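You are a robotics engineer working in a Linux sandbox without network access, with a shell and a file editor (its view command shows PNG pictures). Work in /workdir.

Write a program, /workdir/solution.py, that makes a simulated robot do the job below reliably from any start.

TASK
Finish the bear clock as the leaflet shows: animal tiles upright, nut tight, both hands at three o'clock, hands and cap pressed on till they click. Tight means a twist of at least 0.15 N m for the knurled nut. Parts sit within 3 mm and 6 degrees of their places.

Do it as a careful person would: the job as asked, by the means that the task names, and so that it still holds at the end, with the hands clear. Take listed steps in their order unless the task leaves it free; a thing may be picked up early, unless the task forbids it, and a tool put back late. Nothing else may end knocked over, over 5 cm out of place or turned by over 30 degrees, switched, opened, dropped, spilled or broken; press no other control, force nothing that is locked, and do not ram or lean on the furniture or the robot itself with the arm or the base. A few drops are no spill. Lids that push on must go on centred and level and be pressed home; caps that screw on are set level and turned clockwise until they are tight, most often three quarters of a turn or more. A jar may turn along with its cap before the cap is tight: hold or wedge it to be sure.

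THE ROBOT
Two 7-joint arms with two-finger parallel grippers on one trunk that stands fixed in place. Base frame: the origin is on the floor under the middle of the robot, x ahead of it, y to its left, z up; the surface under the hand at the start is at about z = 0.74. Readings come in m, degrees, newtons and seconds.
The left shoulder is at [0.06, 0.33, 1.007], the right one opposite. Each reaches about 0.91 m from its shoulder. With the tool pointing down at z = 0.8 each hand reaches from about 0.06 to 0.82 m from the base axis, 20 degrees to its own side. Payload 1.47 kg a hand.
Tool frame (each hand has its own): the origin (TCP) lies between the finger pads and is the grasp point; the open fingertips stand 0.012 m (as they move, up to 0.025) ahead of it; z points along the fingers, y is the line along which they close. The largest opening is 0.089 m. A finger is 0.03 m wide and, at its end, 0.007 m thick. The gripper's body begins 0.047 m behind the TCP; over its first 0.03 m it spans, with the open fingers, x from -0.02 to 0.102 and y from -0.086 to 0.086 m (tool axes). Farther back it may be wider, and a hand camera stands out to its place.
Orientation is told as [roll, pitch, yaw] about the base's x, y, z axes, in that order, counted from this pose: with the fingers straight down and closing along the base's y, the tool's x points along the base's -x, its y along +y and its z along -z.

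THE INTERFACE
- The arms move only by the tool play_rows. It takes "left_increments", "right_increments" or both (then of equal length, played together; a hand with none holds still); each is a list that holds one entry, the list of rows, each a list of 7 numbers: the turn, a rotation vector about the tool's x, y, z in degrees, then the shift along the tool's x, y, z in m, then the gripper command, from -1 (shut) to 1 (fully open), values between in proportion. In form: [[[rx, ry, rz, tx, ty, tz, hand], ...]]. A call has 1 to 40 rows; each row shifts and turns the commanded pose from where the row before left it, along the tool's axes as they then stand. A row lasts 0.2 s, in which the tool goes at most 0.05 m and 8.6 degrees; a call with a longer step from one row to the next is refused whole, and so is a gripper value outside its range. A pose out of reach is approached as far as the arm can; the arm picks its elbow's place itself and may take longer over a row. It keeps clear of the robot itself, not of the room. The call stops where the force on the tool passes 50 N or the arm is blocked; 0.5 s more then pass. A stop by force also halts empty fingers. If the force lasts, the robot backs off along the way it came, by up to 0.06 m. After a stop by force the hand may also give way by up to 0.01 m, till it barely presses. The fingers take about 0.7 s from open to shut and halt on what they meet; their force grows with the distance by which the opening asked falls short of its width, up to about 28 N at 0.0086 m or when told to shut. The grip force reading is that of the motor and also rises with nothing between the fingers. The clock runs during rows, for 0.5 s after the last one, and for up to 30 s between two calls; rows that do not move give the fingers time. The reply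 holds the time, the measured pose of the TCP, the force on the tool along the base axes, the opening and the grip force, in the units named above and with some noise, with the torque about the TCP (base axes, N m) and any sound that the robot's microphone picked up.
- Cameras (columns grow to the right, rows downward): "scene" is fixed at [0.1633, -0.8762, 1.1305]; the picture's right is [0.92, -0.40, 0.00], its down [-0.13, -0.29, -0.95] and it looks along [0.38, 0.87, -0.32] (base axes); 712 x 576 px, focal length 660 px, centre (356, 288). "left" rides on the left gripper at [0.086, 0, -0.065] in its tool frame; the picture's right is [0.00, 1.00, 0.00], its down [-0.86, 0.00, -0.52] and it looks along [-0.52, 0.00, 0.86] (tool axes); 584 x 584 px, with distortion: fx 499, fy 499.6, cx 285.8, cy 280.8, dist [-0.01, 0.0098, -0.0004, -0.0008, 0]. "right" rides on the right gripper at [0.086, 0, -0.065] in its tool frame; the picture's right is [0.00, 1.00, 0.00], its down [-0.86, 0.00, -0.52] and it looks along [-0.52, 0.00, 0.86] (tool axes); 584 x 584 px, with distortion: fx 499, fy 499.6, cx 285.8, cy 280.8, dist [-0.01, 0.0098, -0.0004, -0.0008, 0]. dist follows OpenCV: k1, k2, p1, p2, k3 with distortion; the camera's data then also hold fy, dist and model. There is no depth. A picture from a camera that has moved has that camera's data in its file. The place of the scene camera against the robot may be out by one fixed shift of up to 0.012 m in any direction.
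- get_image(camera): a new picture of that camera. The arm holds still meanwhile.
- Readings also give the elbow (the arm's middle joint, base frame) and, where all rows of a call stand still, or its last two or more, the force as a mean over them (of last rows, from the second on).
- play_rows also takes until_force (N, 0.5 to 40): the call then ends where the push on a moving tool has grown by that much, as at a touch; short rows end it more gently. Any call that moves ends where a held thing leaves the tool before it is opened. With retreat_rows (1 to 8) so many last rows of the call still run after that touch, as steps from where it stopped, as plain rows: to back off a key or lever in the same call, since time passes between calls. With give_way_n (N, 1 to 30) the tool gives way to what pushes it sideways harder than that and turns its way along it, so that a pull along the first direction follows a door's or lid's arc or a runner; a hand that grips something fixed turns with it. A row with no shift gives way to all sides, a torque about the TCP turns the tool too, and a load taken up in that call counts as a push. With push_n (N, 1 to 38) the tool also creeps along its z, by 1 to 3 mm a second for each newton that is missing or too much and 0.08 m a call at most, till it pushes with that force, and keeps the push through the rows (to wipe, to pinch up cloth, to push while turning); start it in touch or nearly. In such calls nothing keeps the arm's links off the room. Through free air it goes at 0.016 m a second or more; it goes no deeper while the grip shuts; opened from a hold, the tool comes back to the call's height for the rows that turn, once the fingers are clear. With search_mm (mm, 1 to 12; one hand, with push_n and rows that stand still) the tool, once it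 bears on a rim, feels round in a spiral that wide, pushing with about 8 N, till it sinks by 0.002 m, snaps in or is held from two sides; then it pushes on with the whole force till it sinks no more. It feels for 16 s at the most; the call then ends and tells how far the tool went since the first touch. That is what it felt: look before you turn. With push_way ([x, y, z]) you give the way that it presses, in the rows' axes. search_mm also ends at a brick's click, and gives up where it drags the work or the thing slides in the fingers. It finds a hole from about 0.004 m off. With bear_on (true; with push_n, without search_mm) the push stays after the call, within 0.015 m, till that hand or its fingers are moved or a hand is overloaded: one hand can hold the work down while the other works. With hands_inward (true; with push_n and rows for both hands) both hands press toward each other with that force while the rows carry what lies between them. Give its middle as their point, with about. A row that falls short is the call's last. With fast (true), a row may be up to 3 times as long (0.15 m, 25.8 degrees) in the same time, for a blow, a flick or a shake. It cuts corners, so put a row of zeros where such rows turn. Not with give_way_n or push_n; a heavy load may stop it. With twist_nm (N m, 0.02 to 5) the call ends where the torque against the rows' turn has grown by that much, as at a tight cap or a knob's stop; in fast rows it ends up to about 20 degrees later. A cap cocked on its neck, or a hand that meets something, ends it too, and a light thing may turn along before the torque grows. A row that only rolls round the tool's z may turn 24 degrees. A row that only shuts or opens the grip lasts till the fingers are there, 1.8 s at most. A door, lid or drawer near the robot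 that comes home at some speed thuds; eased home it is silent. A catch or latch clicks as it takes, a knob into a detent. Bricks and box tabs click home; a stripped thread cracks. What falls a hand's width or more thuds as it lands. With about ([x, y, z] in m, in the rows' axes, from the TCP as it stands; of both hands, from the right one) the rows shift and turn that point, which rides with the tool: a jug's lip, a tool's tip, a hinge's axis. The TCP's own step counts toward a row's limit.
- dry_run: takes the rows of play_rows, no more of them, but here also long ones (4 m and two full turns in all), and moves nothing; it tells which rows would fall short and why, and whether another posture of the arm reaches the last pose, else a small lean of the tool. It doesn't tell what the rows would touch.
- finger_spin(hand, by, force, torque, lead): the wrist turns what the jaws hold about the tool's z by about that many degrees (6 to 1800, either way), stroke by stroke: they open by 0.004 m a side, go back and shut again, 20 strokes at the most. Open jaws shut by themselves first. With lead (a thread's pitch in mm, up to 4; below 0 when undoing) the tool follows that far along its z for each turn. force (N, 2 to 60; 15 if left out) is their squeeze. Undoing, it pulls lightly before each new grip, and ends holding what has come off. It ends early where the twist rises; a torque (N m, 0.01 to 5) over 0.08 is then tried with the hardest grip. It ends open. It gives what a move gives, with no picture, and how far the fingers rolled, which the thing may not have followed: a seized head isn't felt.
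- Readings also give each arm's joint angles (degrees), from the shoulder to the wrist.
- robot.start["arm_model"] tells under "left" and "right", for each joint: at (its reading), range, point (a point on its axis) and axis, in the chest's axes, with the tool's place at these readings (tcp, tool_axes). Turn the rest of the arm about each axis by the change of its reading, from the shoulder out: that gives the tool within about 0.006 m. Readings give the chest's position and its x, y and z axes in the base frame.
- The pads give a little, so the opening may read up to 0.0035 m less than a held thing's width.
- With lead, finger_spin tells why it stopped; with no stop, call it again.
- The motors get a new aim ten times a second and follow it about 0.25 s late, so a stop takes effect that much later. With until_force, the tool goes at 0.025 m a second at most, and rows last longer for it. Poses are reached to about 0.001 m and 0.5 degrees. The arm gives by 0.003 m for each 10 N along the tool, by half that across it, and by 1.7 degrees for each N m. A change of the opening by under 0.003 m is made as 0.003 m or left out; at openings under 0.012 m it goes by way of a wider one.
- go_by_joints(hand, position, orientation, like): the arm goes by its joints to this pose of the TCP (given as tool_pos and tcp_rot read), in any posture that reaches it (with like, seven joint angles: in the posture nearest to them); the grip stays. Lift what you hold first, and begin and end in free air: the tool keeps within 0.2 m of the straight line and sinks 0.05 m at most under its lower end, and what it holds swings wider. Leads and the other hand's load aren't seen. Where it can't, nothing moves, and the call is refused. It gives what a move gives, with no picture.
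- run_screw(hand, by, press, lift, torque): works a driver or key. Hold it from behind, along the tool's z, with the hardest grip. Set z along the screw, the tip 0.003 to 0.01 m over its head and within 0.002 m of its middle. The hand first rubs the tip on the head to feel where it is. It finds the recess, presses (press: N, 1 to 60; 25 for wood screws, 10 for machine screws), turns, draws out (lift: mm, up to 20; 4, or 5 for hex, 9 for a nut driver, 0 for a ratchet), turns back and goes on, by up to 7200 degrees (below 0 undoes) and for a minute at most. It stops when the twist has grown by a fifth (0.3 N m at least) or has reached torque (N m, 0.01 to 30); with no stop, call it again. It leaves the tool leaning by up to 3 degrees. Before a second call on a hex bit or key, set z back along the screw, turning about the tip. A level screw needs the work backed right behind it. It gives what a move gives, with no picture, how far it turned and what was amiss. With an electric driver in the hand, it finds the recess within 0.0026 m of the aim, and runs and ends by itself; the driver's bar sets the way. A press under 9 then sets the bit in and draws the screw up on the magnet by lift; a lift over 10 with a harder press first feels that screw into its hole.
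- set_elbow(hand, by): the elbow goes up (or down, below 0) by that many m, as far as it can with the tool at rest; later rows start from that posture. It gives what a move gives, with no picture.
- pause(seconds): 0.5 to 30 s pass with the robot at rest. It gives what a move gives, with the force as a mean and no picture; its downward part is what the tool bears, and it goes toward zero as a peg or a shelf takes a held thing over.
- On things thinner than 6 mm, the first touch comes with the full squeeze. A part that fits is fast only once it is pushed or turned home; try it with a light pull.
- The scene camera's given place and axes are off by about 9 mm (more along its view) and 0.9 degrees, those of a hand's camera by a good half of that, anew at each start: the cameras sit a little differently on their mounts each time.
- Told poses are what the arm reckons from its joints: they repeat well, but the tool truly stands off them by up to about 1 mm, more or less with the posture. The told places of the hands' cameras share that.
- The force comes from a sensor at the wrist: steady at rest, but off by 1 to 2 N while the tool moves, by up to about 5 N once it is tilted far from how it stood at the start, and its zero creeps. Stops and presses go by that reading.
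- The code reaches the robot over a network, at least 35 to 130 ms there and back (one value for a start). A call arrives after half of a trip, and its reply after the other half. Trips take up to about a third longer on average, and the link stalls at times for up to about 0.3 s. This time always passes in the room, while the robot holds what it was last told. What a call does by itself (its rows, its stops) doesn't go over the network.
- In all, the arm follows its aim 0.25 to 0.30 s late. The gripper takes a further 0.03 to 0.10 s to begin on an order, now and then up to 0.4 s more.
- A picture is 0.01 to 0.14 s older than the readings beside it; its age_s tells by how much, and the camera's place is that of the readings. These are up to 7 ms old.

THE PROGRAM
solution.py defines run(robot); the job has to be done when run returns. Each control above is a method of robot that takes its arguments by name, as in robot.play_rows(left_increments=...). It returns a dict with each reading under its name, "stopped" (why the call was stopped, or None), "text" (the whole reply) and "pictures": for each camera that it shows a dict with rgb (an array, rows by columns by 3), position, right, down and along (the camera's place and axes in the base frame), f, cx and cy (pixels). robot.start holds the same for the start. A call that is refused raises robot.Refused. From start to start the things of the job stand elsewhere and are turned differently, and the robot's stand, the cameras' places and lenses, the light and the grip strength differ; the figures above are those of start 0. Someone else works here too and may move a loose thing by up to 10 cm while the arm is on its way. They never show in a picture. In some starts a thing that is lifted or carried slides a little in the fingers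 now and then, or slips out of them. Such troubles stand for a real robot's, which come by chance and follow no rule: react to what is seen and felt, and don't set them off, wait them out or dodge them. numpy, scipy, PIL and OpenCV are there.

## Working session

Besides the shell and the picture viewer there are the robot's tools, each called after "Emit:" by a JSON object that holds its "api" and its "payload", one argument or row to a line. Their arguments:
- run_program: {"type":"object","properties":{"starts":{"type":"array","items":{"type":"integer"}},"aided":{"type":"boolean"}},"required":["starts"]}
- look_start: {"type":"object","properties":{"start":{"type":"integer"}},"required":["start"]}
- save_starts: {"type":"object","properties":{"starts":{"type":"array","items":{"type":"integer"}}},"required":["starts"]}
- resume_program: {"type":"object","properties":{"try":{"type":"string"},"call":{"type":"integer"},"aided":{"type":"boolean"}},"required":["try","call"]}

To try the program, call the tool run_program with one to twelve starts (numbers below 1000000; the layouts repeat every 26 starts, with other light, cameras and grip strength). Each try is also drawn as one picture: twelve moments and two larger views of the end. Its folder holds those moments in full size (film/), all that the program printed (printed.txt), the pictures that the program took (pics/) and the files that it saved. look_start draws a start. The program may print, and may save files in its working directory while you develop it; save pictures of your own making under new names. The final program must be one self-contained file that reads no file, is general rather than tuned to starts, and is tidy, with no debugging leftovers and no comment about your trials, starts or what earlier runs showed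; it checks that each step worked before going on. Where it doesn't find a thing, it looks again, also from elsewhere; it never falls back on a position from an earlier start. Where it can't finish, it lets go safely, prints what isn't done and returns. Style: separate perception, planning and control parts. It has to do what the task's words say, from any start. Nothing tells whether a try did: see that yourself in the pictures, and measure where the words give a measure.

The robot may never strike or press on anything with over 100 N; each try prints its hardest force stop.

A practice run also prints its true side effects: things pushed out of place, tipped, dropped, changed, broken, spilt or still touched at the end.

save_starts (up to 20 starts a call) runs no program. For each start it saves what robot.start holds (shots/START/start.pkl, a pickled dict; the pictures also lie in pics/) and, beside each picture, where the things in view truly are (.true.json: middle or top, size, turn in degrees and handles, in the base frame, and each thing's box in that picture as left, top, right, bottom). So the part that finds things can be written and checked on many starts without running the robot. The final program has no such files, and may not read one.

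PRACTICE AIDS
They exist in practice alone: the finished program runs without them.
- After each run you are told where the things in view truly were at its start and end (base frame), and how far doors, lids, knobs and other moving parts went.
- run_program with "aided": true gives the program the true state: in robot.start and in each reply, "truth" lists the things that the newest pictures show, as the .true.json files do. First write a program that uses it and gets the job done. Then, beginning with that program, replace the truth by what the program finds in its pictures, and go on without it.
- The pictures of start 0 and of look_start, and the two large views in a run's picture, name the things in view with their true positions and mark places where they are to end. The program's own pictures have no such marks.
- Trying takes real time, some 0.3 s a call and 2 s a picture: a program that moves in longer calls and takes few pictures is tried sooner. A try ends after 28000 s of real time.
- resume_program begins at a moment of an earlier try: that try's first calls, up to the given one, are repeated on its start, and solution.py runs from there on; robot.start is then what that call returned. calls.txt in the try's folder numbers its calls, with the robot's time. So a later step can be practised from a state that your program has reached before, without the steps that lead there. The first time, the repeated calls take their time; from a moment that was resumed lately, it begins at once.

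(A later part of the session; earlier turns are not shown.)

Emit:
{"api": "run_program", "payload": {
  "starts": [52,53,54,55,56,57,58,59,60,61,62,63]
}}

```text
start 52: the program ran to its end; ended at 691 s after 338 calls; force stops 0; side effects: none; picture: runs/022_start52/film.png
truly, at the start (base frame, m): cow hour tile middle [0.575, 0.173, 0.747], turned -2.0 degrees; flower tile middle [0.457, -0.069, 0.747], turned -120.0 degrees; flower tile middle [0.442, 0.177, 0.747], turned -118.0 degrees; hen hour tile middle [0.509, -0.258, 0.747], turned -179.0 degrees; flower tile middle [0.508, 0.255, 0.747], turned -86.0 degrees; piglet hour tile middle [0.565, -0.209, 0.747], turned -86.0 degrees; flower tile middle [0.643, 0.35, 0.747], turned -49.0 degrees; flower tile middle [0.622, -0.205, 0.747], turned 162.0 degrees; panda hour tile middle [0.712, 0.205, 0.747], turned -118.0 degrees; flower tile middle [0.681, -0.184, 0.747], turned -75.0 degrees; flower tile middle [0.631, 0.239, 0.747], turned -101.0 degrees; flower tile middle [0.79, -0.303, 0.747], turned -151.0 degrees; rosette middle [0.409, 0.305, 0.744], turned 23.0 degrees; knurled nut middle [0.694, 0.402, 0.746], turned -102.0 degrees; short clock hand middle [0.547, -0.392, 0.745], turned 119.0 degrees; long clock hand middle [0.568, -0.333, 0.745], turned 83.0 degrees
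truly, at the end (base frame, m): cow hour tile middle [0.633, -0.096, 0.772], turned -90.0 degrees; flower tile middle [0.581, -0.082, 0.772], turned -90.0 degrees; flower tile middle [0.543, 0.062, 0.772], turned -90.0 degrees; hen hour tile middle [0.739, 0.008, 0.772], turned -90.0 degrees; flower tile middle [0.581, 0.1, 0.772], turned -90.0 degrees; piglet hour tile middle [0.528, 0.009, 0.772], turned -90.0 degrees; flower tile middle [0.543, -0.043, 0.772], turned -90.0 degrees; flower tile middle [0.686, -0.081, 0.772], turned -180.0 degrees; panda hour tile middle [0.633, 0.114, 0.772], turned -90.0 degrees; flower tile middle [0.724, -0.044, 0.772], turned -90.0 degrees; flower tile middle [0.686, 0.1, 0.772], turned -90.0 degrees; flower tile middle [0.724, 0.062, 0.772], turned -90.0 degrees; rosette middle [0.633, 0.008, 0.774], turned 0.0 degrees; knurled nut middle [0.633, 0.009, 0.785], turned -169.0 degrees; short clock hand middle [0.634, -0.012, 0.797], turned -89.0 degrees; long clock hand middle [0.666, 0.008, 0.808], turned -91.0 degrees
691 The clock is finished.
sim time 691.2 calls 338

start 53: the program ran to its end; ended at 583 s after 283 calls; force stops 0; side effects: none; picture: runs/022_start53/film.png
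truly, at the start (base frame, m): cow hour tile middle [0.484, 0.317, 0.747], turned 32.0 degrees; flower tile middle [0.628, -0.138, 0.747], turned -176.0 degrees; flower tile middle [0.569, 0.422, 0.747], turned 0.0 degrees; hen hour tile middle [0.389, -0.123, 0.747], turned -176.0 degrees; flower tile middle [0.557, 0.323, 0.747], turned 7.0 degrees; piglet hour tile middle [0.49, -0.1, 0.747], turned 71.0 degrees; flower tile middle [0.637, 0.409, 0.747], turned -84.0 degrees; flower tile middle [0.546, -0.154, 0.747], turned -57.0 degrees; panda hour tile middle [0.647, 0.353, 0.747], turned 52.0 degrees; flower tile middle [0.703, -0.077, 0.747], turned 158.0 degrees; flower tile middle [0.735, 0.308, 0.747], turned 139.0 degrees; flower tile middle [0.684, -0.173, 0.747], turned -143.0 degrees; rosette middle [0.407, 0.416, 0.744], turned 46.0 degrees; knurled nut middle [0.49, 0.57, 0.746], turned 7.0 degrees; short clock hand middle [0.564, -0.249, 0.745], turned 50.0 degrees; long clock hand middle [0.635, -0.333, 0.745], turned -166.0 degrees
truly, at the end (base frame, m): cow hour tile middle [0.582, 0.002, 0.772], turned -90.0 degrees; flower tile middle [0.53, 0.016, 0.772], turned -180.0 degrees; flower tile middle [0.49, 0.16, 0.772], turned 0.0 degrees; hen hour tile middle [0.687, 0.107, 0.772], turned -90.0 degrees; flower tile middle [0.53, 0.198, 0.772], turned 0.0 degrees; piglet hour tile middle [0.477, 0.107, 0.772], turned -90.0 degrees; flower tile middle [0.673, 0.161, 0.772], turned -90.0 degrees; flower tile middle [0.634, 0.017, 0.772], turned 0.0 degrees; panda hour tile middle [0.582, 0.212, 0.772], turned -90.0 degrees; flower tile middle [0.672, 0.055, 0.772], turned -180.0 degrees; flower tile middle [0.634, 0.198, 0.772], turned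 90.0 degrees; flower tile middle [0.492, 0.055, 0.772], turned -90.0 degrees; rosette middle [0.582, 0.107, 0.774], turned 0.0 degrees; knurled nut middle [0.582, 0.107, 0.785], turned -92.0 degrees; short clock hand middle [0.582, 0.086, 0.797], turned -89.0 degrees; long clock hand middle [0.615, 0.107, 0.808], turned -91.0 degrees
583 The clock is finished.
sim time 582.9 calls 283

start 54: the program ran to its end; ended at 688 s after 338 calls; force stops 0; side effects: none; picture: runs/022_start54/film.png
truly, at the start (base frame, m): cow hour tile middle [0.53, 0.294, 0.747], turned 18.0 degrees; flower tile middle [0.444, -0.191, 0.747], turned 18.0 degrees; flower tile middle [0.442, 0.325, 0.747], turned 88.0 degrees; hen hour tile middle [0.566, -0.14, 0.747], turned -123.0 degrees; flower tile middle [0.73, 0.313, 0.747], turned -104.0 degrees; piglet hour tile middle [0.633, -0.119, 0.747], turned -75.0 degrees; flower tile middle [0.659, 0.253, 0.747], turned -25.0 degrees; flower tile middle [0.565, -0.219, 0.747], turned 68.0 degrees; panda hour tile middle [0.6, 0.268, 0.747], turned 132.0 degrees; flower tile middle [0.698, -0.12, 0.747], turned -117.0 degrees; flower tile middle [0.659, 0.314, 0.747], turned -100.0 degrees; flower tile middle [0.665, -0.22, 0.747], turned -122.0 degrees; rosette middle [0.641, 0.395, 0.744], turned 48.0 degrees; knurled nut middle [0.68, 0.482, 0.746], turned -145.0 degrees; short clock hand middle [0.489, -0.261, 0.745], turned -137.0 degrees; long clock hand middle [0.828, -0.256, 0.745], turned -55.0 degrees
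truly, at the end (base frame, m): cow hour tile middle [0.633, -0.047, 0.772], turned -90.0 degrees; flower tile middle [0.581, -0.033, 0.772], turned 0.0 degrees; flower tile middle [0.542, 0.111, 0.772], turned 90.0 degrees; hen hour tile middle [0.739, 0.058, 0.772], turned -90.0 degrees; flower tile middle [0.581, 0.149, 0.772], turned -90.0 degrees; piglet hour tile middle [0.529, 0.059, 0.772], turned -90.0 degrees; flower tile middle [0.725, 0.111, 0.772], turned 0.0 degrees; flower tile middle [0.686, -0.033, 0.772], turned 90.0 degrees; panda hour tile middle [0.634, 0.164, 0.772], turned -90.0 degrees; flower tile middle [0.724, 0.006, 0.772], turned -90.0 degrees; flower tile middle [0.686, 0.149, 0.772], turned -90.0 degrees; flower tile middle [0.543, 0.006, 0.772], turned -90.0 degrees; rosette middle [0.634, 0.058, 0.774], turned 0.0 degrees; knurled nut middle [0.633, 0.058, 0.785], turned 162.0 degrees; short clock hand middle [0.633, 0.037, 0.797], turned -90.0 degrees; long clock hand middle [0.666, 0.059, 0.808], turned -89.0 degrees
688 The clock is finished.
sim time 687.7 calls 338

start 55: the program ran to its end; ended at 601 s after 301 calls; force stops 0; side effects: none; picture: runs/022_start55/film.png
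truly, at the start (base frame, m): cow hour tile middle [0.502, 0.13, 0.747], turned -157.0 degrees; flower tile middle [0.503, -0.276, 0.747], turned 141.0 degrees; flower tile middle [0.372, 0.091, 0.747], turned 180.0 degrees; hen hour tile middle [0.575, -0.352, 0.747], turned 163.0 degrees; flower tile middle [0.668, 0.137, 0.747], turned -8.0 degrees; piglet hour tile middle [0.644, -0.217, 0.747], turned -172.0 degrees; flower tile middle [0.564, 0.136, 0.747], turned -153.0 degrees; flower tile middle [0.621, -0.288, 0.747], turned -79.0 degrees; panda hour tile middle [0.728, 0.172, 0.747], turned 101.0 degrees; flower tile middle [0.804, -0.242, 0.747], turned -41.0 degrees; flower tile middle [0.762, 0.253, 0.747], turned -67.0 degrees; flower tile middle [0.709, -0.249, 0.747], turned -97.0 degrees; rosette middle [0.627, 0.398, 0.744], turned -64.0 degrees; knurled nut middle [0.579, 0.269, 0.746], turned 91.0 degrees; short clock hand middle [0.437, -0.374, 0.745], turned -61.0 degrees; long clock hand middle [0.678, -0.486, 0.745], turned 156.0 degrees
truly, at the end (base frame, m): cow hour tile middle [0.633, -0.146, 0.772], turned -89.0 degrees; flower tile middle [0.58, -0.131, 0.772], turned -180.0 degrees; flower tile middle [0.543, 0.013, 0.772], turned 180.0 degrees; hen hour tile middle [0.738, -0.04, 0.772], turned -90.0 degrees; flower tile middle [0.58, 0.05, 0.772], turned 0.0 degrees; piglet hour tile middle [0.528, -0.04, 0.772], turned -90.0 degrees; flower tile middle [0.542, -0.093, 0.772], turned 180.0 degrees; flower tile middle [0.686, -0.131, 0.772], turned -90.0 degrees; panda hour tile middle [0.633, 0.065, 0.772], turned -90.0 degrees; flower tile middle [0.724, -0.094, 0.772], turned 0.0 degrees; flower tile middle [0.686, 0.05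, 0.772], turned -90.0 degrees; flower tile middle [0.724, 0.011, 0.772], turned -90.0 degrees; rosette middle [0.633, -0.041, 0.774], turned -91.0 degrees; knurled nut middle [0.633, -0.041, 0.785], turned 36.0 degrees; short clock hand middle [0.633, -0.062, 0.797], turned -89.0 degrees; long clock hand middle [0.666, -0.041, 0.808], turned -90.0 degrees
274 panda tile: it has slid in the fingers
601 The clock is finished.
sim time 600.6 calls 301

start 56: the program ran to its end; ended at 573 s after 290 calls; force stops 0; side effects: none; picture: runs/022_start56/film.png
truly, at the start (base frame, m): cow hour tile middle [0.494, 0.197, 0.747], turned 29.0 degrees; flower tile middle [0.468, 0.006, 0.747], turned 80.0 degrees; flower tile middle [0.564, 0.308, 0.747], turned -80.0 degrees; hen hour tile middle [0.463, -0.097, 0.747], turned 112.0 degrees; flower tile middle [0.63, 0.291, 0.747], turned 69.0 degrees; piglet hour tile middle [0.646, -0.084, 0.747], turned -80.0 degrees; flower tile middle [0.639, 0.387, 0.747], turned 86.0 degrees; flower tile middle [0.575, -0.13, 0.747], turned -14.0 degrees; panda hour tile middle [0.756, 0.332, 0.747], turned -67.0 degrees; flower tile middle [0.841, -0.117, 0.747], turned -7.0 degrees; flower tile middle [0.838, 0.463, 0.747], turned 67.0 degrees; flower tile middle [0.717, -0.128, 0.747], turned -92.0 degrees; rosette middle [0.823, 0.305, 0.744], turned -73.0 degrees; knurled nut middle [0.769, 0.386, 0.746], turned -154.0 degrees; short clock hand middle [0.531, -0.175, 0.745], turned -9.0 degrees; long clock hand middle [0.745, -0.283, 0.745], turned -161.0 degrees
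truly, at the end (base frame, m): cow hour tile middle [0.683, 0.003, 0.772], turned -90.0 degrees; flower tile middle [0.63, 0.017, 0.772], turned 90.0 degrees; flower tile middle [0.592, 0.161, 0.772], turned -90.0 degrees; hen hour tile middle [0.788, 0.108, 0.772], turned -90.0 degrees; flower tile middle [0.63, 0.199, 0.772], turned 90.0 degrees; piglet hour tile middle [0.578, 0.109, 0.772], turned -90.0 degrees; flower tile middle [0.774, 0.161, 0.772], turned 90.0 degrees; flower tile middle [0.736, 0.017, 0.772], turned 0.0 degrees; panda hour tile middle [0.683, 0.214, 0.772], turned -90.0 degrees; flower tile middle [0.774, 0.056, 0.772], turned 0.0 degrees; flower tile middle [0.736, 0.2, 0.772], turned 0.0 degrees; flower tile middle [0.592, 0.056, 0.772], turned -90.0 degrees; rosette middle [0.682, 0.108, 0.774], turned -90.0 degrees; knurled nut middle [0.683, 0.108, 0.785], turned 163.0 degrees; short clock hand middle [0.683, 0.087, 0.797], turned -90.0 degrees; long clock hand middle [0.716, 0.107, 0.808], turned -92.0 degrees
573 The clock is finished.
sim time 573.2 calls 290

start 57: the program ran to its end; ended at 685 s after 347 calls; force stops 0; side effects: none; picture: runs/022_start57/film.png
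truly, at the start (base frame, m): cow hour tile middle [0.482, 0.125, 0.747], turned -81.0 degrees; flower tile middle [0.547, 0.227, 0.747], turned -159.0 degrees; flower tile middle [0.748, 0.253, 0.747], turned 132.0 degrees; piglet hour tile middle [0.75, -0.159, 0.747], turned -35.0 degrees; flower tile middle [0.655, 0.288, 0.747], turned -13.0 degrees; flower tile middle [0.618, -0.122, 0.747], turned 120.0 degrees; panda hour tile middle [0.812, 0.229, 0.747], turned -127.0 degrees; flower tile middle [0.702, -0.214, 0.747], turned 152.0 degrees; flower tile middle [0.736, 0.352, 0.747], turned -165.0 degrees; flower tile middle [0.843, -0.236, 0.747], turned 74.0 degrees; rosette middle [0.432, 0.42, 0.744], turned -176.0 degrees; knurled nut middle [0.682, 0.417, 0.746], turned -43.0 degrees; short clock hand middle [0.708, -0.348, 0.745], turned 114.0 degrees; long clock hand middle [0.848, -0.313, 0.745], turned 144.0 degrees; centre cap middle [0.786, 0.445, 0.746], turned -162.0 degrees; lower mould half middle [0.623, -0.622, 0.751], turned -90.0 degrees
truly, at the end (base frame, m): cow hour tile middle [0.68, -0.046, 0.772], turned -90.0 degrees; flower tile middle [0.627, -0.032, 0.772], turned -180.0 degrees; flower tile middle [0.588, 0.111, 0.772], turned 180.0 degrees; hen hour tile middle [0.784, 0.058, 0.772], turned -90.0 degrees; flower tile middle [0.627, 0.149, 0.772], turned 90.0 degrees; piglet hour tile middle [0.574, 0.059, 0.772], turned -90.0 degrees; flower tile middle [0.589, 0.006, 0.772], turned 0.0 degrees; flower tile middle [0.731, -0.032, 0.772], turned 90.0 degrees; panda hour tile middle [0.68, 0.164, 0.772], turned -90.0 degrees; flower tile middle [0.77, 0.006, 0.772], turned -180.0 degrees; flower tile middle [0.732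, 0.149, 0.772], turned 180.0 degrees; flower tile middle [0.77, 0.11, 0.772], turned 90.0 degrees; rosette middle [0.679, 0.058, 0.774], turned 135.0 degrees; knurled nut middle [0.679, 0.059, 0.785], turned -83.0 degrees; short clock hand middle [0.679, 0.038, 0.797], turned -90.0 degrees; long clock hand middle [0.712, 0.058, 0.808], turned -91.0 degrees
685 The clock is finished.
sim time 685.3 calls 347

start 58: the program ran to its end; ended at 613 s after 312 calls; force stops 0; side effects: none; picture: runs/022_start58/film.png
truly, at the start (base frame, m): cow hour tile middle [0.503, 0.215, 0.747], turned 5.0 degrees; flower tile middle [0.656, -0.063, 0.747], turned 121.0 degrees; flower tile middle [0.597, 0.421, 0.747], turned 88.0 degrees; hen hour tile middle [0.548, -0.103, 0.747], turned 148.0 degrees; flower tile middle [0.668, 0.295, 0.747], turned 28.0 degrees; piglet hour tile middle [0.715, -0.084, 0.747], turned -147.0 degrees; flower tile middle [0.57, 0.345, 0.747], turned 35.0 degrees; flower tile middle [0.585, -0.18, 0.747], turned -50.0 degrees; panda hour tile middle [0.802, 0.298, 0.747], turned -67.0 degrees; flower tile middle [0.802, -0.112, 0.747], turned -40.0 degrees; flower tile middle [0.741, 0.309, 0.747], turned -81.0 degrees; flower tile middle [0.641, -0.15, 0.747], turned -102.0 degrees; rosette middle [0.679, 0.378, 0.744], turned 120.0 degrees; knurled nut middle [0.652, 0.523, 0.746], turned 166.0 degrees; short clock hand middle [0.635, -0.245, 0.745], turned 99.0 degrees; long clock hand middle [0.719, -0.165, 0.745], turned -12.0 degrees
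truly, at the end (base frame, m): cow hour tile middle [0.68, 0.005, 0.772], turned -90.0 degrees; flower tile middle [0.628, 0.019, 0.772], turned 90.0 degrees; flower tile middle [0.589, 0.162, 0.772], turned 90.0 degrees; hen hour tile middle [0.784, 0.109, 0.772], turned -90.0 degrees; flower tile middle [0.628, 0.2, 0.772], turned 0.0 degrees; piglet hour tile middle [0.576, 0.109, 0.772], turned -90.0 degrees; flower tile middle [0.77, 0.161, 0.772], turned 90.0 degrees; flower tile middle [0.732, 0.018, 0.772], turned 0.0 degrees; panda hour tile middle [0.679, 0.215, 0.772], turned -90.0 degrees; flower tile middle [0.77, 0.056, 0.772], turned -90.0 degrees; flower tile middle [0.732, 0.2, 0.772], turned -90.0 degrees; flower tile middle [0.589, 0.057, 0.772], turned -90.0 degrees; rosette middle [0.68, 0.109, 0.774], turned 90.0 degrees; knurled nut middle [0.68, 0.109, 0.785], turned 96.0 degrees; short clock hand middle [0.68, 0.088, 0.797], turned -90.0 degrees; long clock hand middle [0.713, 0.11, 0.808], turned -89.0 degrees
613 The clock is finished.
sim time 612.6 calls 312

start 59: the program ran to its end; ended at 805 s after 387 calls; force stops 0; side effects: none; picture: runs/022_start59/film.png
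truly, at the start (base frame, m): cow hour tile middle [0.512, 0.069, 0.747], turned -120.0 degrees; flower tile middle [0.512, -0.163, 0.747], turned -171.0 degrees; flower tile middle [0.575, 0.24, 0.747], turned -27.0 degrees; hen hour tile middle [0.531, -0.258, 0.747], turned -86.0 degrees; flower tile middle [0.653, 0.136, 0.747], turned -63.0 degrees; piglet hour tile middle [0.659, -0.212, 0.747], turned -65.0 degrees; flower tile middle [0.559, 0.166, 0.747], turned -111.0 degrees; flower tile middle [0.682, -0.308, 0.747], turned -55.0 degrees; panda hour tile middle [0.735, 0.132, 0.747], turned -118.0 degrees; flower tile middle [0.738, -0.229, 0.747], turned 60.0 degrees; flower tile middle [0.839, 0.21, 0.747], turned -165.0 degrees; flower tile middle [0.794, -0.245, 0.747], turned -28.0 degrees; rosette middle [0.586, 0.409, 0.744], turned -136.0 degrees; knurled nut middle [0.727, 0.406, 0.746], turned 24.0 degrees; short clock hand middle [0.475, -0.43, 0.745], turned -69.0 degrees; long clock hand middle [0.622, -0.401, 0.745], turned 133.0 degrees
truly, at the end (base frame, m): cow hour tile middle [0.683, -0.146, 0.772], turned -90.0 degrees; flower tile middle [0.631, -0.133, 0.772], turned 179.0 degrees; flower tile middle [0.592, 0.01, 0.772], turned -90.0 degrees; hen hour tile middle [0.787, -0.042, 0.772], turned -90.0 degrees; flower tile middle [0.631, 0.049, 0.772], turned -90.0 degrees; piglet hour tile middle [0.578, -0.042, 0.772], turned -90.0 degrees; flower tile middle [0.592, -0.095, 0.772], turned -90.0 degrees; flower tile middle [0.736, -0.133, 0.772], turned 0.0 degrees; panda hour tile middle [0.683, 0.063, 0.772], turned -90.0 degrees; flower tile middle [0.774, -0.094, 0.772], turned 90.0 degrees; flower tile middle [0.736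, 0.049, 0.772], turned 180.0 degrees; flower tile middle [0.774, 0.011, 0.772], turned 0.0 degrees; rosette middle [0.683, -0.042, 0.774], turned 180.0 degrees; knurled nut middle [0.683, -0.042, 0.785], turned -50.0 degrees; short clock hand middle [0.683, -0.063, 0.797], turned -89.0 degrees; long clock hand middle [0.716, -0.042, 0.808], turned -91.0 degrees
804 The clock is finished.
sim time 804.5 calls 387

start 60: the program ran to its end; ended at 765 s after 387 calls; force stops 0; side effects: none; picture: runs/022_start60/film.png
truly, at the start (base frame, m): cow hour tile middle [0.617, 0.229, 0.747], turned 36.0 degrees; flower tile middle [0.512, -0.056, 0.747], turned -139.0 degrees; flower tile middle [0.469, 0.285, 0.747], turned -106.0 degrees; hen hour tile middle [0.658, -0.252, 0.747], turned -16.0 degrees; flower tile middle [0.713, 0.236, 0.747], turned 2.0 degrees; piglet hour tile middle [0.576, -0.14, 0.747], turned -96.0 degrees; flower tile middle [0.667, 0.33, 0.747], turned -116.0 degrees; flower tile middle [0.69, -0.191, 0.747], turned -96.0 degrees; panda hour tile middle [0.73, 0.294, 0.747], turned -147.0 degrees; flower tile middle [0.764, -0.175, 0.747], turned 180.0 degrees; flower tile middle [0.84, 0.364, 0.747], turned -161.0 degrees; flower tile middle [0.913, -0.227, 0.747], turned 78.0 degrees; rosette middle [0.698, 0.464, 0.744], turned -33.0 degrees; knurled nut middle [0.783, 0.278, 0.746], turned -153.0 degrees; short clock hand middle [0.705, -0.385, 0.745], turned -3.0 degrees; long clock hand middle [0.739, -0.273, 0.745], turned -149.0 degrees
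truly, at the end (base frame, m): cow hour tile middle [0.682, -0.047, 0.772], turned -90.0 degrees; flower tile middle [0.63, -0.032, 0.772], turned 180.0 degrees; flower tile middle [0.591, 0.111, 0.772], turned -90.0 degrees; hen hour tile middle [0.786, 0.059, 0.772], turned -91.0 degrees; flower tile middle [0.63, 0.15, 0.772], turned 0.0 degrees; piglet hour tile middle [0.577, 0.059, 0.772], turned -90.0 degrees; flower tile middle [0.591, 0.006, 0.772], turned 180.0 degrees; flower tile middle [0.735, -0.032, 0.772], turned -90.0 degrees; panda hour tile middle [0.682, 0.164, 0.772], turned -90.0 degrees; flower tile middle [0.773, 0.007, 0.772], turned 90.0 degrees; flower tile middle [0.734, 0.149, 0.772], turned -180.0 degrees; flower tile middle [0.772, 0.112, 0.772], turned 90.0 degrees; rosette middle [0.681, 0.058, 0.774], turned -90.0 degrees; knurled nut middle [0.682, 0.059, 0.785], turned -173.0 degrees; short clock hand middle [0.682, 0.038, 0.797], turned -90.0 degrees; long clock hand middle [0.715, 0.058, 0.808], turned -90.0 degrees
765 The clock is finished.
sim time 765.3 calls 387

start 61: the program ran to its end; ended at 711 s after 333 calls; force stops 0; side effects: none; picture: runs/022_start61/film.png
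truly, at the start (base frame, m): cow hour tile middle [0.549, 0.156, 0.747], turned 105.0 degrees; flower tile middle [0.469, -0.22, 0.747], turned -103.0 degrees; flower tile middle [0.411, 0.179, 0.747], turned 43.0 degrees; hen hour tile middle [0.565, -0.278, 0.747], turned 29.0 degrees; flower tile middle [0.637, 0.131, 0.747], turned -86.0 degrees; piglet hour tile middle [0.57, -0.223, 0.747], turned -28.0 degrees; flower tile middle [0.463, 0.094, 0.747], turned -173.0 degrees; flower tile middle [0.638, -0.26, 0.747], turned -111.0 degrees; panda hour tile middle [0.658, 0.195, 0.747], turned 104.0 degrees; flower tile middle [0.743, -0.253, 0.747], turned -26.0 degrees; flower tile middle [0.686, 0.136, 0.747], turned -22.0 degrees; flower tile middle [0.727, -0.308, 0.747], turned -125.0 degrees; rosette middle [0.6, 0.275, 0.744], turned -63.0 degrees; knurled nut middle [0.58, 0.351, 0.746], turned -13.0 degrees; short clock hand middle [0.616, -0.408, 0.745], turned -147.0 degrees; long clock hand middle [0.722, -0.383, 0.745], turned -48.0 degrees
truly, at the end (base frame, m): cow hour tile middle [0.632, -0.146, 0.772], turned -90.0 degrees; flower tile middle [0.58, -0.133, 0.772], turned -90.0 degrees; hen hour tile middle [0.737, -0.042, 0.772], turned -90.0 degrees; piglet hour tile middle [0.527, -0.042, 0.772], turned -90.0 degrees; flower tile middle [0.541, -0.094, 0.772], turned 180.0 degrees; flower tile middle [0.685, -0.132, 0.772], turned -89.0 degrees; panda hour tile middle [0.632, 0.064, 0.772], turned -90.0 degrees; flower tile middle [0.723, -0.093, 0.772], turned 0.0 degrees; flower tile middle [0.685, 0.049, 0.772], turned 0.0 degrees; flower tile middle [0.722, 0.011, 0.772], turned -90.0 degrees; rosette middle [0.632, -0.042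, 0.774], turned -90.0 degrees; knurled nut middle [0.632, -0.042, 0.785], turned -86.0 degrees; short clock hand middle [0.632, -0.063, 0.797], turned -89.0 degrees; long clock hand middle [0.665, -0.041, 0.808], turned -88.0 degrees; centre cap middle [0.632, -0.042, 0.819], turned 108.0 degrees
711 The clock is finished.
sim time 710.8 calls 333

start 62: the program ran to its end; ended at 592 s after 298 calls; force stops 0; side effects: none; picture: runs/022_start62/film.png
truly, at the start (base frame, m): cow hour tile middle [0.447, 0.192, 0.747], turned 107.0 degrees; flower tile middle [0.555, -0.22, 0.747], turned 75.0 degrees; flower tile middle [0.574, 0.231, 0.747], turned -125.0 degrees; hen hour tile middle [0.438, -0.215, 0.747], turned -32.0 degrees; flower tile middle [0.666, 0.275, 0.747], turned 73.0 degrees; piglet hour tile middle [0.612, -0.136, 0.747], turned -31.0 degrees; flower tile middle [0.588, 0.382, 0.747], turned 170.0 degrees; flower tile middle [0.649, -0.193, 0.747], turned -49.0 degrees; panda hour tile middle [0.862, 0.26, 0.747], turned 43.0 degrees; flower tile middle [0.757, -0.132, 0.747], turned -70.0 degrees; flower tile middle [0.8, 0.327, 0.747], turned -16.0 degrees; flower tile middle [0.717, -0.21, 0.747], turned 39.0 degrees; rosette middle [0.443, 0.289, 0.744], turned 29.0 degrees; knurled nut middle [0.748, 0.534, 0.746], turned -163.0 degrees; short clock hand middle [0.584, -0.323, 0.745], turned -122.0 degrees; long clock hand middle [0.748, -0.349, 0.745], turned 177.0 degrees
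truly, at the end (base frame, m): cow hour tile middle [0.633, -0.046, 0.772], turned -90.0 degrees; flower tile middle [0.581, -0.032, 0.772], turned 89.0 degrees; flower tile middle [0.542, 0.111, 0.772], turned -180.0 degrees; hen hour tile middle [0.738, 0.059, 0.772], turned -90.0 degrees; flower tile middle [0.581, 0.15, 0.772], turned 90.0 degrees; piglet hour tile middle [0.528, 0.059, 0.772], turned -90.0 degrees; flower tile middle [0.724, 0.111, 0.772], turned 180.0 degrees; flower tile middle [0.685, -0.032, 0.772], turned 1.0 degrees; panda hour tile middle [0.633, 0.164, 0.772], turned -90.0 degrees; flower tile middle [0.724, 0.006, 0.772], turned -90.0 degrees; flower tile middle [0.686, 0.149, 0.772], turned 1.0 degrees; flower tile middle [0.542, 0.006, 0.772], turned 89.0 degrees; rosette middle [0.633, 0.059, 0.774], turned 0.0 degrees; knurled nut middle [0.633, 0.059, 0.785], turned 124.0 degrees; short clock hand middle [0.633, 0.038, 0.797], turned -90.0 degrees; long clock hand middle [0.666, 0.059, 0.808], turned -89.0 degrees
592 The clock is finished.
sim time 592.3 calls 298

start 63: the program ran to its end; ended at 709 s after 329 calls; force stops 0; side effects: none; picture: runs/022_start63/film.png
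truly, at the start (base frame, m): cow hour tile middle [0.471, 0.229, 0.747], turned -100.0 degrees; flower tile middle [0.521, -0.174, 0.747], turned 103.0 degrees; flower tile middle [0.437, 0.307, 0.747], turned 100.0 degrees; hen hour tile middle [0.527, -0.259, 0.747], turned -179.0 degrees; flower tile middle [0.634, 0.238, 0.747], turned -95.0 degrees; piglet hour tile middle [0.557, -0.12, 0.747], turned -56.0 degrees; flower tile middle [0.616, 0.378, 0.747], turned 71.0 degrees; flower tile middle [0.633, -0.179, 0.747], turned 13.0 degrees; panda hour tile middle [0.687, 0.26, 0.747], turned -8.0 degrees; flower tile middle [0.64, -0.128, 0.747], turned -109.0 degrees; flower tile middle [0.609, 0.302, 0.747], turned -63.0 degrees; flower tile middle [0.724, -0.202, 0.747], turned -98.0 degrees; rosette middle [0.544, 0.383, 0.744], turned 5.0 degrees; knurled nut middle [0.552, 0.506, 0.746], turned -102.0 degrees; short clock hand middle [0.528, -0.366, 0.745], turned 151.0 degrees; long clock hand middle [0.706, -0.306, 0.745], turned -103.0 degrees
truly, at the end (base frame, m): cow hour tile middle [0.581, -0.05, 0.772], turned -89.0 degrees; flower tile middle [0.529, -0.036, 0.772], turned 91.0 degrees; flower tile middle [0.489, 0.106, 0.772], turned 90.0 degrees; hen hour tile middle [0.684, 0.056, 0.772], turned -89.0 degrees; flower tile middle [0.527, 0.145, 0.772], turned -90.0 degrees; piglet hour tile middle [0.475, 0.054, 0.772], turned -89.0 degrees; flower tile middle [0.67, 0.108, 0.772], turned 91.0 degrees; flower tile middle [0.633, -0.035, 0.772], turned 1.0 degrees; panda hour tile middle [0.579, 0.16, 0.772], turned -89.0 degrees; flower tile middle [0.671, 0.004, 0.772], turned -89.0 degrees; flower tile middle [0.631, 0.146, 0.772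], turned -90.0 degrees; flower tile middle [0.49, 0.001, 0.772], turned -90.0 degrees; rosette middle [0.58, 0.055, 0.774], turned -45.0 degrees; knurled nut middle [0.58, 0.055, 0.785], turned -176.0 degrees; short clock hand middle [0.58, 0.034, 0.797], turned -89.0 degrees; long clock hand middle [0.613, 0.055, 0.808], turned -90.0 degrees
709 The clock is finished.
sim time 709.3 calls 329
```

```bash
cd /workdir; cp -r dev/src dev/src_bak4; cat dev/stats.py | head -50; grep -h "FELT\|BY JOINTS\|SEATED cap\|SEATED long\|SEATED ros" runs/022_start*/log.txt | cut -c1-130 | awk '{$1="";print}' | sort | head -90
```

```text
import pickle,json,numpy as np,glob
for s in range(26):
    d=pickle.load(open(f'shots/{s}/start.pkl','rb'))
    T={}
    for c in ['scene','left','right']:
        for t in json.load(open(f'shots/{s}/pics/000_{c}.true.json'))['things']:
            T[(t['name'],tuple(t['centre']))]=t
    print(s,'L',d['left_tool_pos'],d['left_tcp_rot'],'R',d['right_tool_pos'],d['right_tcp_rot'],d['chest position'],d['chest axes'][0], len(T))
    print('   ',d['left_joint angles'],d['right_joint angles'], d['pictures']['left']['f'],d['pictures']['left']['rgb'].shape,d['pictures']['right']['f'])
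    print('   ',' '.join(f"{k[0].split()[0]}({k[1][0]:.2f},{k[1][1]:.2f})" for k in T))
names={}
for f in glob.glob('shots/*/pics/*.true.json'):
    for t in json.load(open(f))['things']:
        names.setdefault(t['name'],[]).append(t)
for n,l in names.items():
    c=np.array([t['centre'] for t in l]);print(n,len(l),c.min(0),c.max(0),set(tuple(t['size']) for t in l),set(k for t in l for k in t))
 BY JOINTS
 BY JOINTS
 FELT cap 0.7 off [-0.27 -0.5 -0.72 -0.3 0.4 -0.37]
 FELT short hand 0.7 off [-0.54 1.22 -0.72 1.19 -0.04 -0.14]
 FELT short hand 0.7 off [-1.63 -0.21 -0.69 0.21 -0.08 -0.1 ]
 FELT short hand 1.0 off [-0.24 0.69 -1.01 0.13 -0.15 -0.16]
 FELT short hand 1.1 off [-0.92 0.04 -1.08 0.31 -0.01 -0.09]
 SEATED cap [ 0.05 -0.11 0.37 -0.14 -0.04 -0.41] 1.0
 SEATED cap [ 0.06 0. 0.15 -0.06 -0.07 -0.42] 0.97
 SEATED cap [ 0.09 0.01 0.13 -0.16 -0.02 0.88] 0.97
 SEATED cap [ 0.1 -0.18 0.39 -0.07 0.01 0.12] 0.97
 SEATED cap [ 0.1 0.11 0.36 -0.03 -0.12 -0.11] 0.99
 SEATED cap [ 0.1 0.26 0.65 0.06 -0.07 0.97] 0.96
 SEATED cap [-0. -0.04 0.25 -0.07 0.04 0.25] 0.97
 SEATED cap [-0.03 0.22 0.53 -0. 0.08 2.89] 0.93
 SEATED cap [-0.11 -0.05 -0.18 -0.01 -0.06 -1.82] 0.97
 SEATED cap [-0.14 -0.12 0.42 0.01 0.1 0.28] 0.99
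 SEATED cap [-0.14 0.15 0.47 0.09 -0.02 0.91] 0.94
 SEATED cap [-0.14 0.24 0.61 0.06 0.06 -0.1 ] 0.96
 SEATED long hand [ 0.05 -0.03 0.24 -0.11 -0.12 -2.15] 0.83
 SEATED long hand [ 0.1 0. -0. -0.3 -0.29 1.54] 0.82
 SEATED long hand [ 0.13 -0.05 1.88 0. 1.61 0.56] 0.86
 SEATED long hand [ 0.14 0.02 1.82 -0.38 0.7 1.1 ] 0.7
 SEATED long hand [ 0.16 -0.04 -0.02 -0.15 -0.15 -1.27] 0.78
 SEATED long hand [ 0.21 -0.1 0.37 -0.23 -0.14 0.45] 0.81
 SEATED long hand [ 0.21 0. 0.46 -0.16 -0.47 0.97] 0.87
 SEATED long hand [ 0.21 0.06 0.52 -0.32 -0.33 0.87] 0.9
 SEATED long hand [ 0.23 -0.05 0.54 -0.13 -0.42 -1.07] 0.92
 SEATED long hand [ 0.23 -0.14 0.42 -0.09 -0.56 -0.59] 0.85
 SEATED long hand [ 0.23 0.06 0.46 -0.02 -0.37 -0.27] 0.89
 SEATED long hand [ 0.33 -0.01 0.6 -0.09 -0.38 0.2 ] 0.94
 SEATED long hand [ 0.45 0.11 0.62 -0.18 -0.51 -0.43] 0.83
 SEATED long hand [-0.01 -0.07 0.01 0.02 -0.36 -0.76] 0.81
 SEATED long hand [-0.04 0.01 0.23 0.01 0.17 -1.44] 0.88
 SEATED long hand [-0.11 -0.17 1.59 0.32 1.31 0.75] 0.87
 SEATED long hand [-0.12 0.16 1.64 -0.4 1.62 -0.33] 0.88
 SEATED long hand [-0.17 -0.21 1.44 -0.32 2.04 0.15] 0.9
 SEATED long hand [-0.19 -0.01 1.51 -0.76 1.58 0.25] 0.87
 SEATED long hand [-0.28 0.05 1.53 -0.57 1.61 -0.37] 0.86
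 SEATED long hand [-0.46 -0.15 1.16 0.19 1.76 -0.17] 0.84
 SEATED long hand [-0.46 -0.31 1.03 0.31 0.98 0.41] 0.83
 SEATED long hand [-0.48 0.25 0.73 -0.54 1.4 -0.17] 0.82
 SEATED long hand [-0.62 0.2 0.94 -0.85 1.5 -1.53] 0.86
 SEATED long hand [-0.7 -0.28 0.68 0.34 1.42 -0.22] 0.78
 SEATED rosette [ 0.11 0.04 -0.31 0.52 0.15 -0.29] 0.77
 SEATED rosette [ 0.32 -0.62 -0.21 0.23 0.2 0.22] 0.79
 SEATED rosette [ 0.45 0.26 0.42 0.76 -0.35 -0.85] 0.81
 SEATED rosette [ 0.49 -0.32 -0.16 0.19 0.15 0.05] 0.8
 SEATED rosette [ 0.87 0.14 -0.22 0.15 0.17 0.26] 0.84
 SEATED rosette [-0.05 -0.57 0.5 0.93 -0. -0.32] 0.76
 SEATED rosette [-0.14 0.15 0.28 0.53 -0.35 0.11] 0.78
 SEATED rosette [-0.15 -0.37 -0.53 0.36 -0.28 -0. ] 0.79
 SEATED rosette [-0.19 -0.28 -0.03 0.55 0.32 -0.45] 0.79
 SEATED rosette [-0.21 -0.27 0.18 0.61 0.08 -0.18] 0.81
 SEATED rosette [-0.36 -0.09 -0.08 0.67 -0.11 -0.21] 0.81
 SEATED rosette [-0.64 -0.01 0.31 0.23 -0.87 0.42] 0.7
```

```bash
cd /workdir; grep -n "clock \|finger\|calib\|SEATED" runs/022_start63/log.txt | cut -c1-200 | head -60
```

```text
7:  10.9    clock [ -5.53   2.5  -15.73   0.14  -0.15   0.82]
10:  14.4    clock [  2.28  -2.86 -13.91  -0.19   0.26  -1.78]
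13:  17.8    clock [ -9.43  -0.98 -14.65   0.12  -0.14  -0.24]
16:  21.3    clock [ -5.81   7.53 -14.22  -0.4   -0.26  -1.28]
17:  21.3    calib [  0.36  -1.77 -15.84  -0.21   0.16   0.08] [584.33  55.84 769.91] -0.26 err 0.56
27:  34.3    clock [-1.43  0.76 -2.45 -0.45 -0.44  1.95]
30:  37.8    clock [-1.47 -2.58 -4.47  0.44 -0.34 -1.45]
33:  41.2    clock [-3.09  0.63 -4.45 -0.48 -0.44 -1.96]
36:  44.7    clock [ 0.96  2.41 -4.59 -0.18  0.41  2.05]
37:  44.7    calib [-5.08  2.86 -2.4  -0.51 -0.23 -0.03] [584.01  57.82 770.  ] -0.02 err 0.46
62:  72.9    clock [-0.13 -0.27 -0.19 -0.05 -0.07 -0.01]
69:  82.9    clock [-0.1  -0.03 -0.31 -0.06 -0.09  0.  ]
70:  82.9    SEATED rosette [-0.19 -0.28 -0.03  0.55  0.32 -0.45] 0.79
83: 100.3    clock [-0.02  0.36 -0.3  -0.03 -0.05 -0.  ]
87: 165.4 #58 l finger  {'by': 1800, 'force': 15, 'torque': 0.25, 'lead': 1.25} [583.5  58.8 809.7] F [-0.2, -0.1, -0.6] Mz -0.01 w 0.0352 J [  -6   41   41   97  -32   54 -168] {'fingers rolled': 980
88: 236.4 #59 l finger  {'by': 1800, 'force': 15, 'torque': 0.25, 'lead': 1.25} [582.5  59.  807.2] F [-0.1, 0.2, -0.3] Mz -0.01 w 0.0352 J [  -8   42   43   97  -34   54 -167] {'fingers rolled': 1080
90: 261.6 #61 l finger  {'by': 1800, 'force': 15, 'torque': 0.25, 'lead': 1.25} [582.8  58.4 809. ] F [0.1, 0.0, -0.7] Mz -0.01 w 0.0352 J [  8  35  23  98 -18  50 -69] {'fingers rolled': 121.0, 'stro
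94: 263.9    clock [-0.56  0.32 -0.22 -0.02 -0.07 -0.04]
95: 263.9    SEATED knurled nut [ 0.02 -0.12  0.14 -0.66 -0.17  3.93] 0.85
108: 279.8    clock [-0.29 -0.39 -0.27 -0.01  0.01 -0.03]
115: 285.1    clock [-0.14 -0.   -0.41 -0.05  0.02 -0.01]
116: 285.1    SEATED panda tile [ 0.44 -0.    0.86 -0.11 -0.15  0.19] 0.91
127: 296.1    clock [ 0.47  0.08 -0.15  0.01 -0.01  0.04]
134: 301.4    clock [ 0.22  0.09 -0.31 -0.   -0.01  0.  ]
135: 301.4    SEATED cow tile [ 0.64 -0.2   0.72  0.02 -0.06 -0.03] 0.83
148: 318.6    clock [-0.18 -1.27 -0.23 -0.03 -0.   -0.27]
155: 324.1    clock [ 0.37 -0.14 -0.41 -0.11 -0.01  0.02]
156: 324.1    SEATED hen tile [ 0.28 -0.34  0.45  0.15  0.16  0.34] 0.9
168: 338.5    clock [-0.53  0.97  0.04 -0.01 -0.03  0.2 ]
175: 343.9    clock [-0.17 -0.   -0.14 -0.03 -0.02  0.04]
176: 343.9    SEATED piglet tile [ 0.74  0.15  0.63 -0.13 -0.35 -0.06] 0.78
188: 356.8    clock [ 1.11 -0.87  0.05 -0.04  0.03 -0.34]
195: 362.6    clock [ 0.17  0.07 -0.01 -0.01  0.01  0.09]
196: 362.6    SEATED pink flower tile [ 0.16 -0.18  0.21 -0.35 -0.45  0.55] 0.87
279: 495.6    clock [ 0.06 -0.29  0.   -0.01 -0.01  0.04]
286: 500.9    clock [ 0.22 -0.02 -0.11  0.   -0.    0.01]
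287: 500.9    SEATED yellow flower tile [ 0.19  0.28  0.32  0.99 -0.27  0.09] 0.88
300: 515.7    clock [-1.2   1.32 -0.39  0.   -0.04  0.17]
307: 521.0    clock [-0.21 -0.24 -0.26 -0.   -0.01  0.03]
308: 521.0    SEATED blue flower tile [ 0.85  0.15  1.02  0.12 -0.21  0.12] 0.89
320: 536.5    clock [ 0.91 -1.49  0.27 -0.03 -0.02 -0.19]
327: 542.2    clock [-0.07  0.24  0.23 -0.02 -0.03 -0.03]
328: 542.2    SEATED green flower tile [-0.41 -0.27 -0.78  0.05 -0.96 -0.41] 0.88
340: 554.9    clock [-0.96  1.41 -0.12 -0.04 -0.03  0.19]
347: 560.8    clock [-0.07 -0.21 -0.14 -0.03 -0.01 -0.01]
348: 560.8    SEATED pink flower tile [ 0.94 -0.27  0.73 -0.02 -0.4  -0.04] 0.88
359: 571.8    clock [ 0.19  0.27 -0.22 -0.03  0.    0.04]
366: 577.5    clock [-0.07 -0.03 -0.17 -0.01  0.    0.02]
367: 577.5    SEATED yellow flower tile [-0.02 -0.8   0.65 -0.58 -0.22 -0.33] 0.87
378: 586.7    clock [ 0.14  0.55 -0.12 -0.01 -0.02 -0.07]
385: 592.1    clock [-0.21 -0.23  0.01 -0.   -0.03  0.  ]
386: 592.1    SEATED blue flower tile [ 0.29  0.03  0.54  0.27 -0.32 -0.09] 0.9
397: 605.1    clock [ 0.49  0.39  0.35  0.01 -0.02 -0.06]
404: 610.4    clock [ 0.01 -0.41  0.22  0.   -0.    0.08]
405: 610.4    SEATED green flower tile [-0.22 -0.04 -0.14 -0.18 -1.02  0.35] 0.9
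418: 627.7    clock [ 0.4  -1.74 -0.1  -0.1  -0.03 -0.21]
426: 636.6    clock [ 0.03  0.03  0.02 -0.07 -0.01 -0.01]
427: 636.6    SEATED short hand [ 0.17  0.09  0.89 -0.03  0.18 -0.18] 0.86
436: 646.3    clock [-2.84 -3.37 -0.28 -0.06 -0.    0.51]
437: 646.3    SEATED short hand [ 0.3  -0.21 -0.35  0.14  0.03  0.23] 0.86
```

```bash
cd /workdir; sed -n 418,470p runs/022_start63/log.txt | cut -c1-260
```

```text
 627.7    clock [ 0.4  -1.74 -0.1  -0.1  -0.03 -0.21]
 629.0 #275 r play_r 2  [584.   58.1 849.8] F [-0.2, 0.1, 0.0] Mz 0.0 w 0.0148 J [ 20  45  25  74 -19  64 -21]  
 633.1 #276 r play_r 16 {'until_force': 4} [583.8  57.9 822.1] F [-0.2, -0.3, 0.7] Mz 0.0 w 0.0148 J [ 20  47  24  76 -20  61 -21]  stopped in row 16 (right hand): TOUCHong as the tool got
 633.1    SHORT short hand 1.4 off [ 0.11 -0.15 -1.42  0.13 -0.17 -0.26]
 634.2 #277 r play_r 1  [583.8  57.9 822.2] F [-0.5, -0.2, 0.6] Mz 0.0 w 0.0148 J [ 20  47  24  76 -20  61 -21]  
 635.3 #278 r play_r 1  [583.8  57.9 822.1] F [-0.1, -0.1, -0.1] Mz 0.0 w 0.026 J [ 20  47  24  76 -20  61 -21]  
 636.6 #279 r play_r 3  [583.9  57.5 868. ] F [-0.4, 0.0, 0.2] Mz -0.01 w 0.026 J [ 20  44  25  73 -19  67 -22]  
 636.6 #280 picture 78 right pose-aim [-0.18  0.08 -0.72  0.02 -0.05 -0.13]
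 636.6    clock [ 0.03  0.03  0.02 -0.07 -0.01 -0.01]
 636.6    SEATED short hand [ 0.17  0.09  0.89 -0.03  0.18 -0.18] 0.86
 638.0 #281 r play_r 1  [584.1  57.6 867.2] F [-0.7, 0.1, -0.3] Mz -0.01 w 0.0084 J [ 20  44  25  73 -19  67 -22]  
 639.1 #282 r play_r 2  [583.2  57.4 833. ] F [-0.4, 0.0, 0.0] Mz 0.0 w 0.0084 J [ 20  46  24  75 -20  63 -21]  
 640.8 #283 r play_r 5 {'until_force': 3} [583.8  57.7 827.7] F [-0.4, 0.0, 0.7] Mz 0.0 w 0.0084 J [ 20  47  24  76 -20  62 -21]  stopped in row 5 (right hand): TOUCHong as the tool got
 643.0 #284 r play_r 5 {'push_n': 18} [584.1  59.7 826.4] F [-6.6, -3.8, 15.9] Mz 0.06 w 0.004 J [ 20  47  24  76 -20  62 -21] {'heard': 'snap'} 
 644.1 #285 r play_r 3  [583.3  55.6 858.1] F [-0.3, -0.1, -1.0] Mz 0.0 w 0.008 J [ 20  45  25  74 -19  66 -22]  stopped in row 3 (right hand): the held thing left the tool; the commanded pose is now the measured one
 645.2 #286 r play_r 2  [583.7  57.7 857.9] F [-0.3, 0.1, 0.1] Mz 0.0 w 0.008 J [ 20  45  24  73 -19  66 -22]  
 646.3 #287 r play_r 1  [583.7  57.7 857.9] F [-0.3, -0.1, -0.2] Mz -0.01 w 0.0272 J [ 20  45  24  73 -19  66 -22]  
 646.3 #288 picture 79 right pose-aim [-0.18 -0.01  0.32  0.16 -0.24 -0.08]
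 646.3    clock [-2.84 -3.37 -0.28 -0.06 -0.    0.51]
 646.3    SEATED short hand [ 0.3  -0.21 -0.35  0.14  0.03  0.23] 0.86
 646.3 PLAN long hand True ('right', array([ 674.31, -302.21]), 'tilt', 0, 'cost', np.float64(1.54)) 0.0s
 648.1 #289 r go_by_   [583.5  58.1 870.5] F [-0.1, -0.1, -0.2] Mz 0.0 w 0.0272 J [ 36  42   0  73   0  65 -31]  
 650.3 #290 r go_by_   [ 674.3 -302.3  814.1] F [-0.7, 0.3, -0.2] Mz 0.0 w 0.0272 J [ 2 37  0 90  0 52 34]  
 650.3 #291 picture 80 right pose-aim [ 0.04  0.08 -0.38 -0.    0.1   0.  ]
 650.3    parts 0.9s ['long  674.0 -300.9 -14 q0.97']
 652.4 #292 r play_r 2  [ 673.4 -300.6  786. ] F [-0.1, -0.1, -0.3] Mz 0.0 w 0.0272 J [ 4 40 -1 91  1 49 39]  
 653.9 #293 r play_r 4 {'until_force': 5} [ 673.6 -300.9  768.7] F [-0.2, -0.2, 0.0] Mz 0.0 w 0.0272 J [ 3 42 -1 91  1 47 39]  
 655.2 #294 r play_r 1  [ 673.5 -300.9  768.7] F [-0.2, -0.2, 0.0] Mz 0.0 w 0.0148 J [ 4 42 -1 91  1 47 39]  
 660.8 #295 r play_r 24  [580.5  52.6 855.6] F [-0.2, -0.3, -0.1] Mz 0.0 w 0.0148 J [32 41  6 77 -4 62 61]  
 660.8 #296 picture 81 right pose-aim [ 0.    0.47  0.08  0.08  0.   -0.02]
 660.8    held long hand [ 0.01 -0.76  0.71 -0.32 -0.9   0.01] q0.92 0.0s
 660.8    clock [-0.04 -0.22 -0.13 -0.11 -0.03  0.04]
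 662.1 #297 r play_r 2  [581.2  53.6 849.1] F [0.0, -0.5, -0.1] Mz 0.0 w 0.0148 J [32 42  6 76 -4 62 60]  
 664.8 #298 r play_r 10 {'until_force': 4} [581.1  53.7 832.2] F [0.0, -0.4, 0.4] Mz 0.0 w 0.0148 J [32 43  6 77 -4 60 60]  stopped in row 10 (right hand): TOUCHong as the tool got
 664.8    SHORT long hand 1.7 off [-0.1  -0.14 -1.71  0.05 -0.05  0.  ]
 665.7 #299 r play_r 1  [581.2  53.7 832.2] F [-0.1, -0.2, 0.1] Mz 0.0 w 0.0148 J [32 43  6 77 -4 60 60]  
 666.8 #300 r play_r 1  [580.3  53.9 832.4] F [-0.2, -0.3, -0.3] Mz 0.0 w 0.026 J [32 43  6 77 -4 60 61]  
 668.1 #301 r play_r 3  [580.9  53.4 877.5] F [-0.1, -0.7, 0.1] Mz 0.0 w 0.026 J [32 40  6 74 -4 66 60]  
 668.1 #302 picture 82 right pose-aim [-0.12  0.16 -0.24  0.12 -0.04  0.  ]
 668.1    clock [-0.13  0.07  0.13 -0.09 -0.03  0.02]
 668.1    SEATED long hand [-0.12  0.16  1.64 -0.4   1.62 -0.33] 0.88
 669.5 #303 r play_r 1  [580.9  53.2 877. ] F [0.0, -0.6, 0.0] Mz 0.0 w 0.0084 J [32 40  6 74 -4 66 60]  
 670.8 #304 r play_r 2  [580.1  53.8 843.2] F [-0.1, -0.3, -0.1] Mz 0.0 w 0.0084 J [32 42  6 77 -4 62 60]  
 672.4 #305 r play_r 5 {'until_force': 3} [581.4  53.8 838.4] F [-0.2, -0.2, 0.4] Mz 0.0 w 0.0084 J [32 43  6 77 -4 61 60]  stopped in row 5 (right hand): TOUCHong as the tool got
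 674.8 #306 r play_r 5 {'push_n': 18} [582.9  56.2 836.9] F [-3.5, -2.1, 15.3] Mz 0.0 w 0.0084 J [32 43  6 76 -4 61 60] {'heard': 'snap'} 
 676.1 #307 r play_r 3  [579.7  51.3 868.9] F [0.0, 0.0, 0.1] Mz 0.0 w 0.008 J [32 40  6 76 -3 65 60]  
 677.1 #308 r play_r 1  [579.8  51.3 869. ] F [-0.2, 0.1, 0.0] Mz 0.0 w 0.0268 J [32 40  6 76 -3 65 60]  
 677.1 #309 picture 83 right pose-aim [ 0.09 -0.04 -0.1   0.   -0.   -0.  ]
 677.1    clock [-0.07 -0.13 -0.19 -0.11 -0.03  0.  ]
 677.1    SEATED long hand [ 0.23 -0.05  0.54 -0.13 -0.42 -1.07] 0.92
 677.1 PLAN cap True ('left', array([639.65, 442.6 ]), 'tilt', 0, 'cost', np.float64(1.19)) 0.1s
 678.7 #310 l play_r 1  [ 320.2  339.7 1029.8] F [-0.1, 0.0, -0.7] Mz -0.01 w 0.0248 J [ -2 -44   0 143   0  81  -2]  
 681.2 #311 r go_by_   [ 319.  -340.5 1030. ] F [-0.3, -0.1, -0.1] Mz 0.0 w 0.0268 J [ -2 -44   0 143   0  81  -2]  
```

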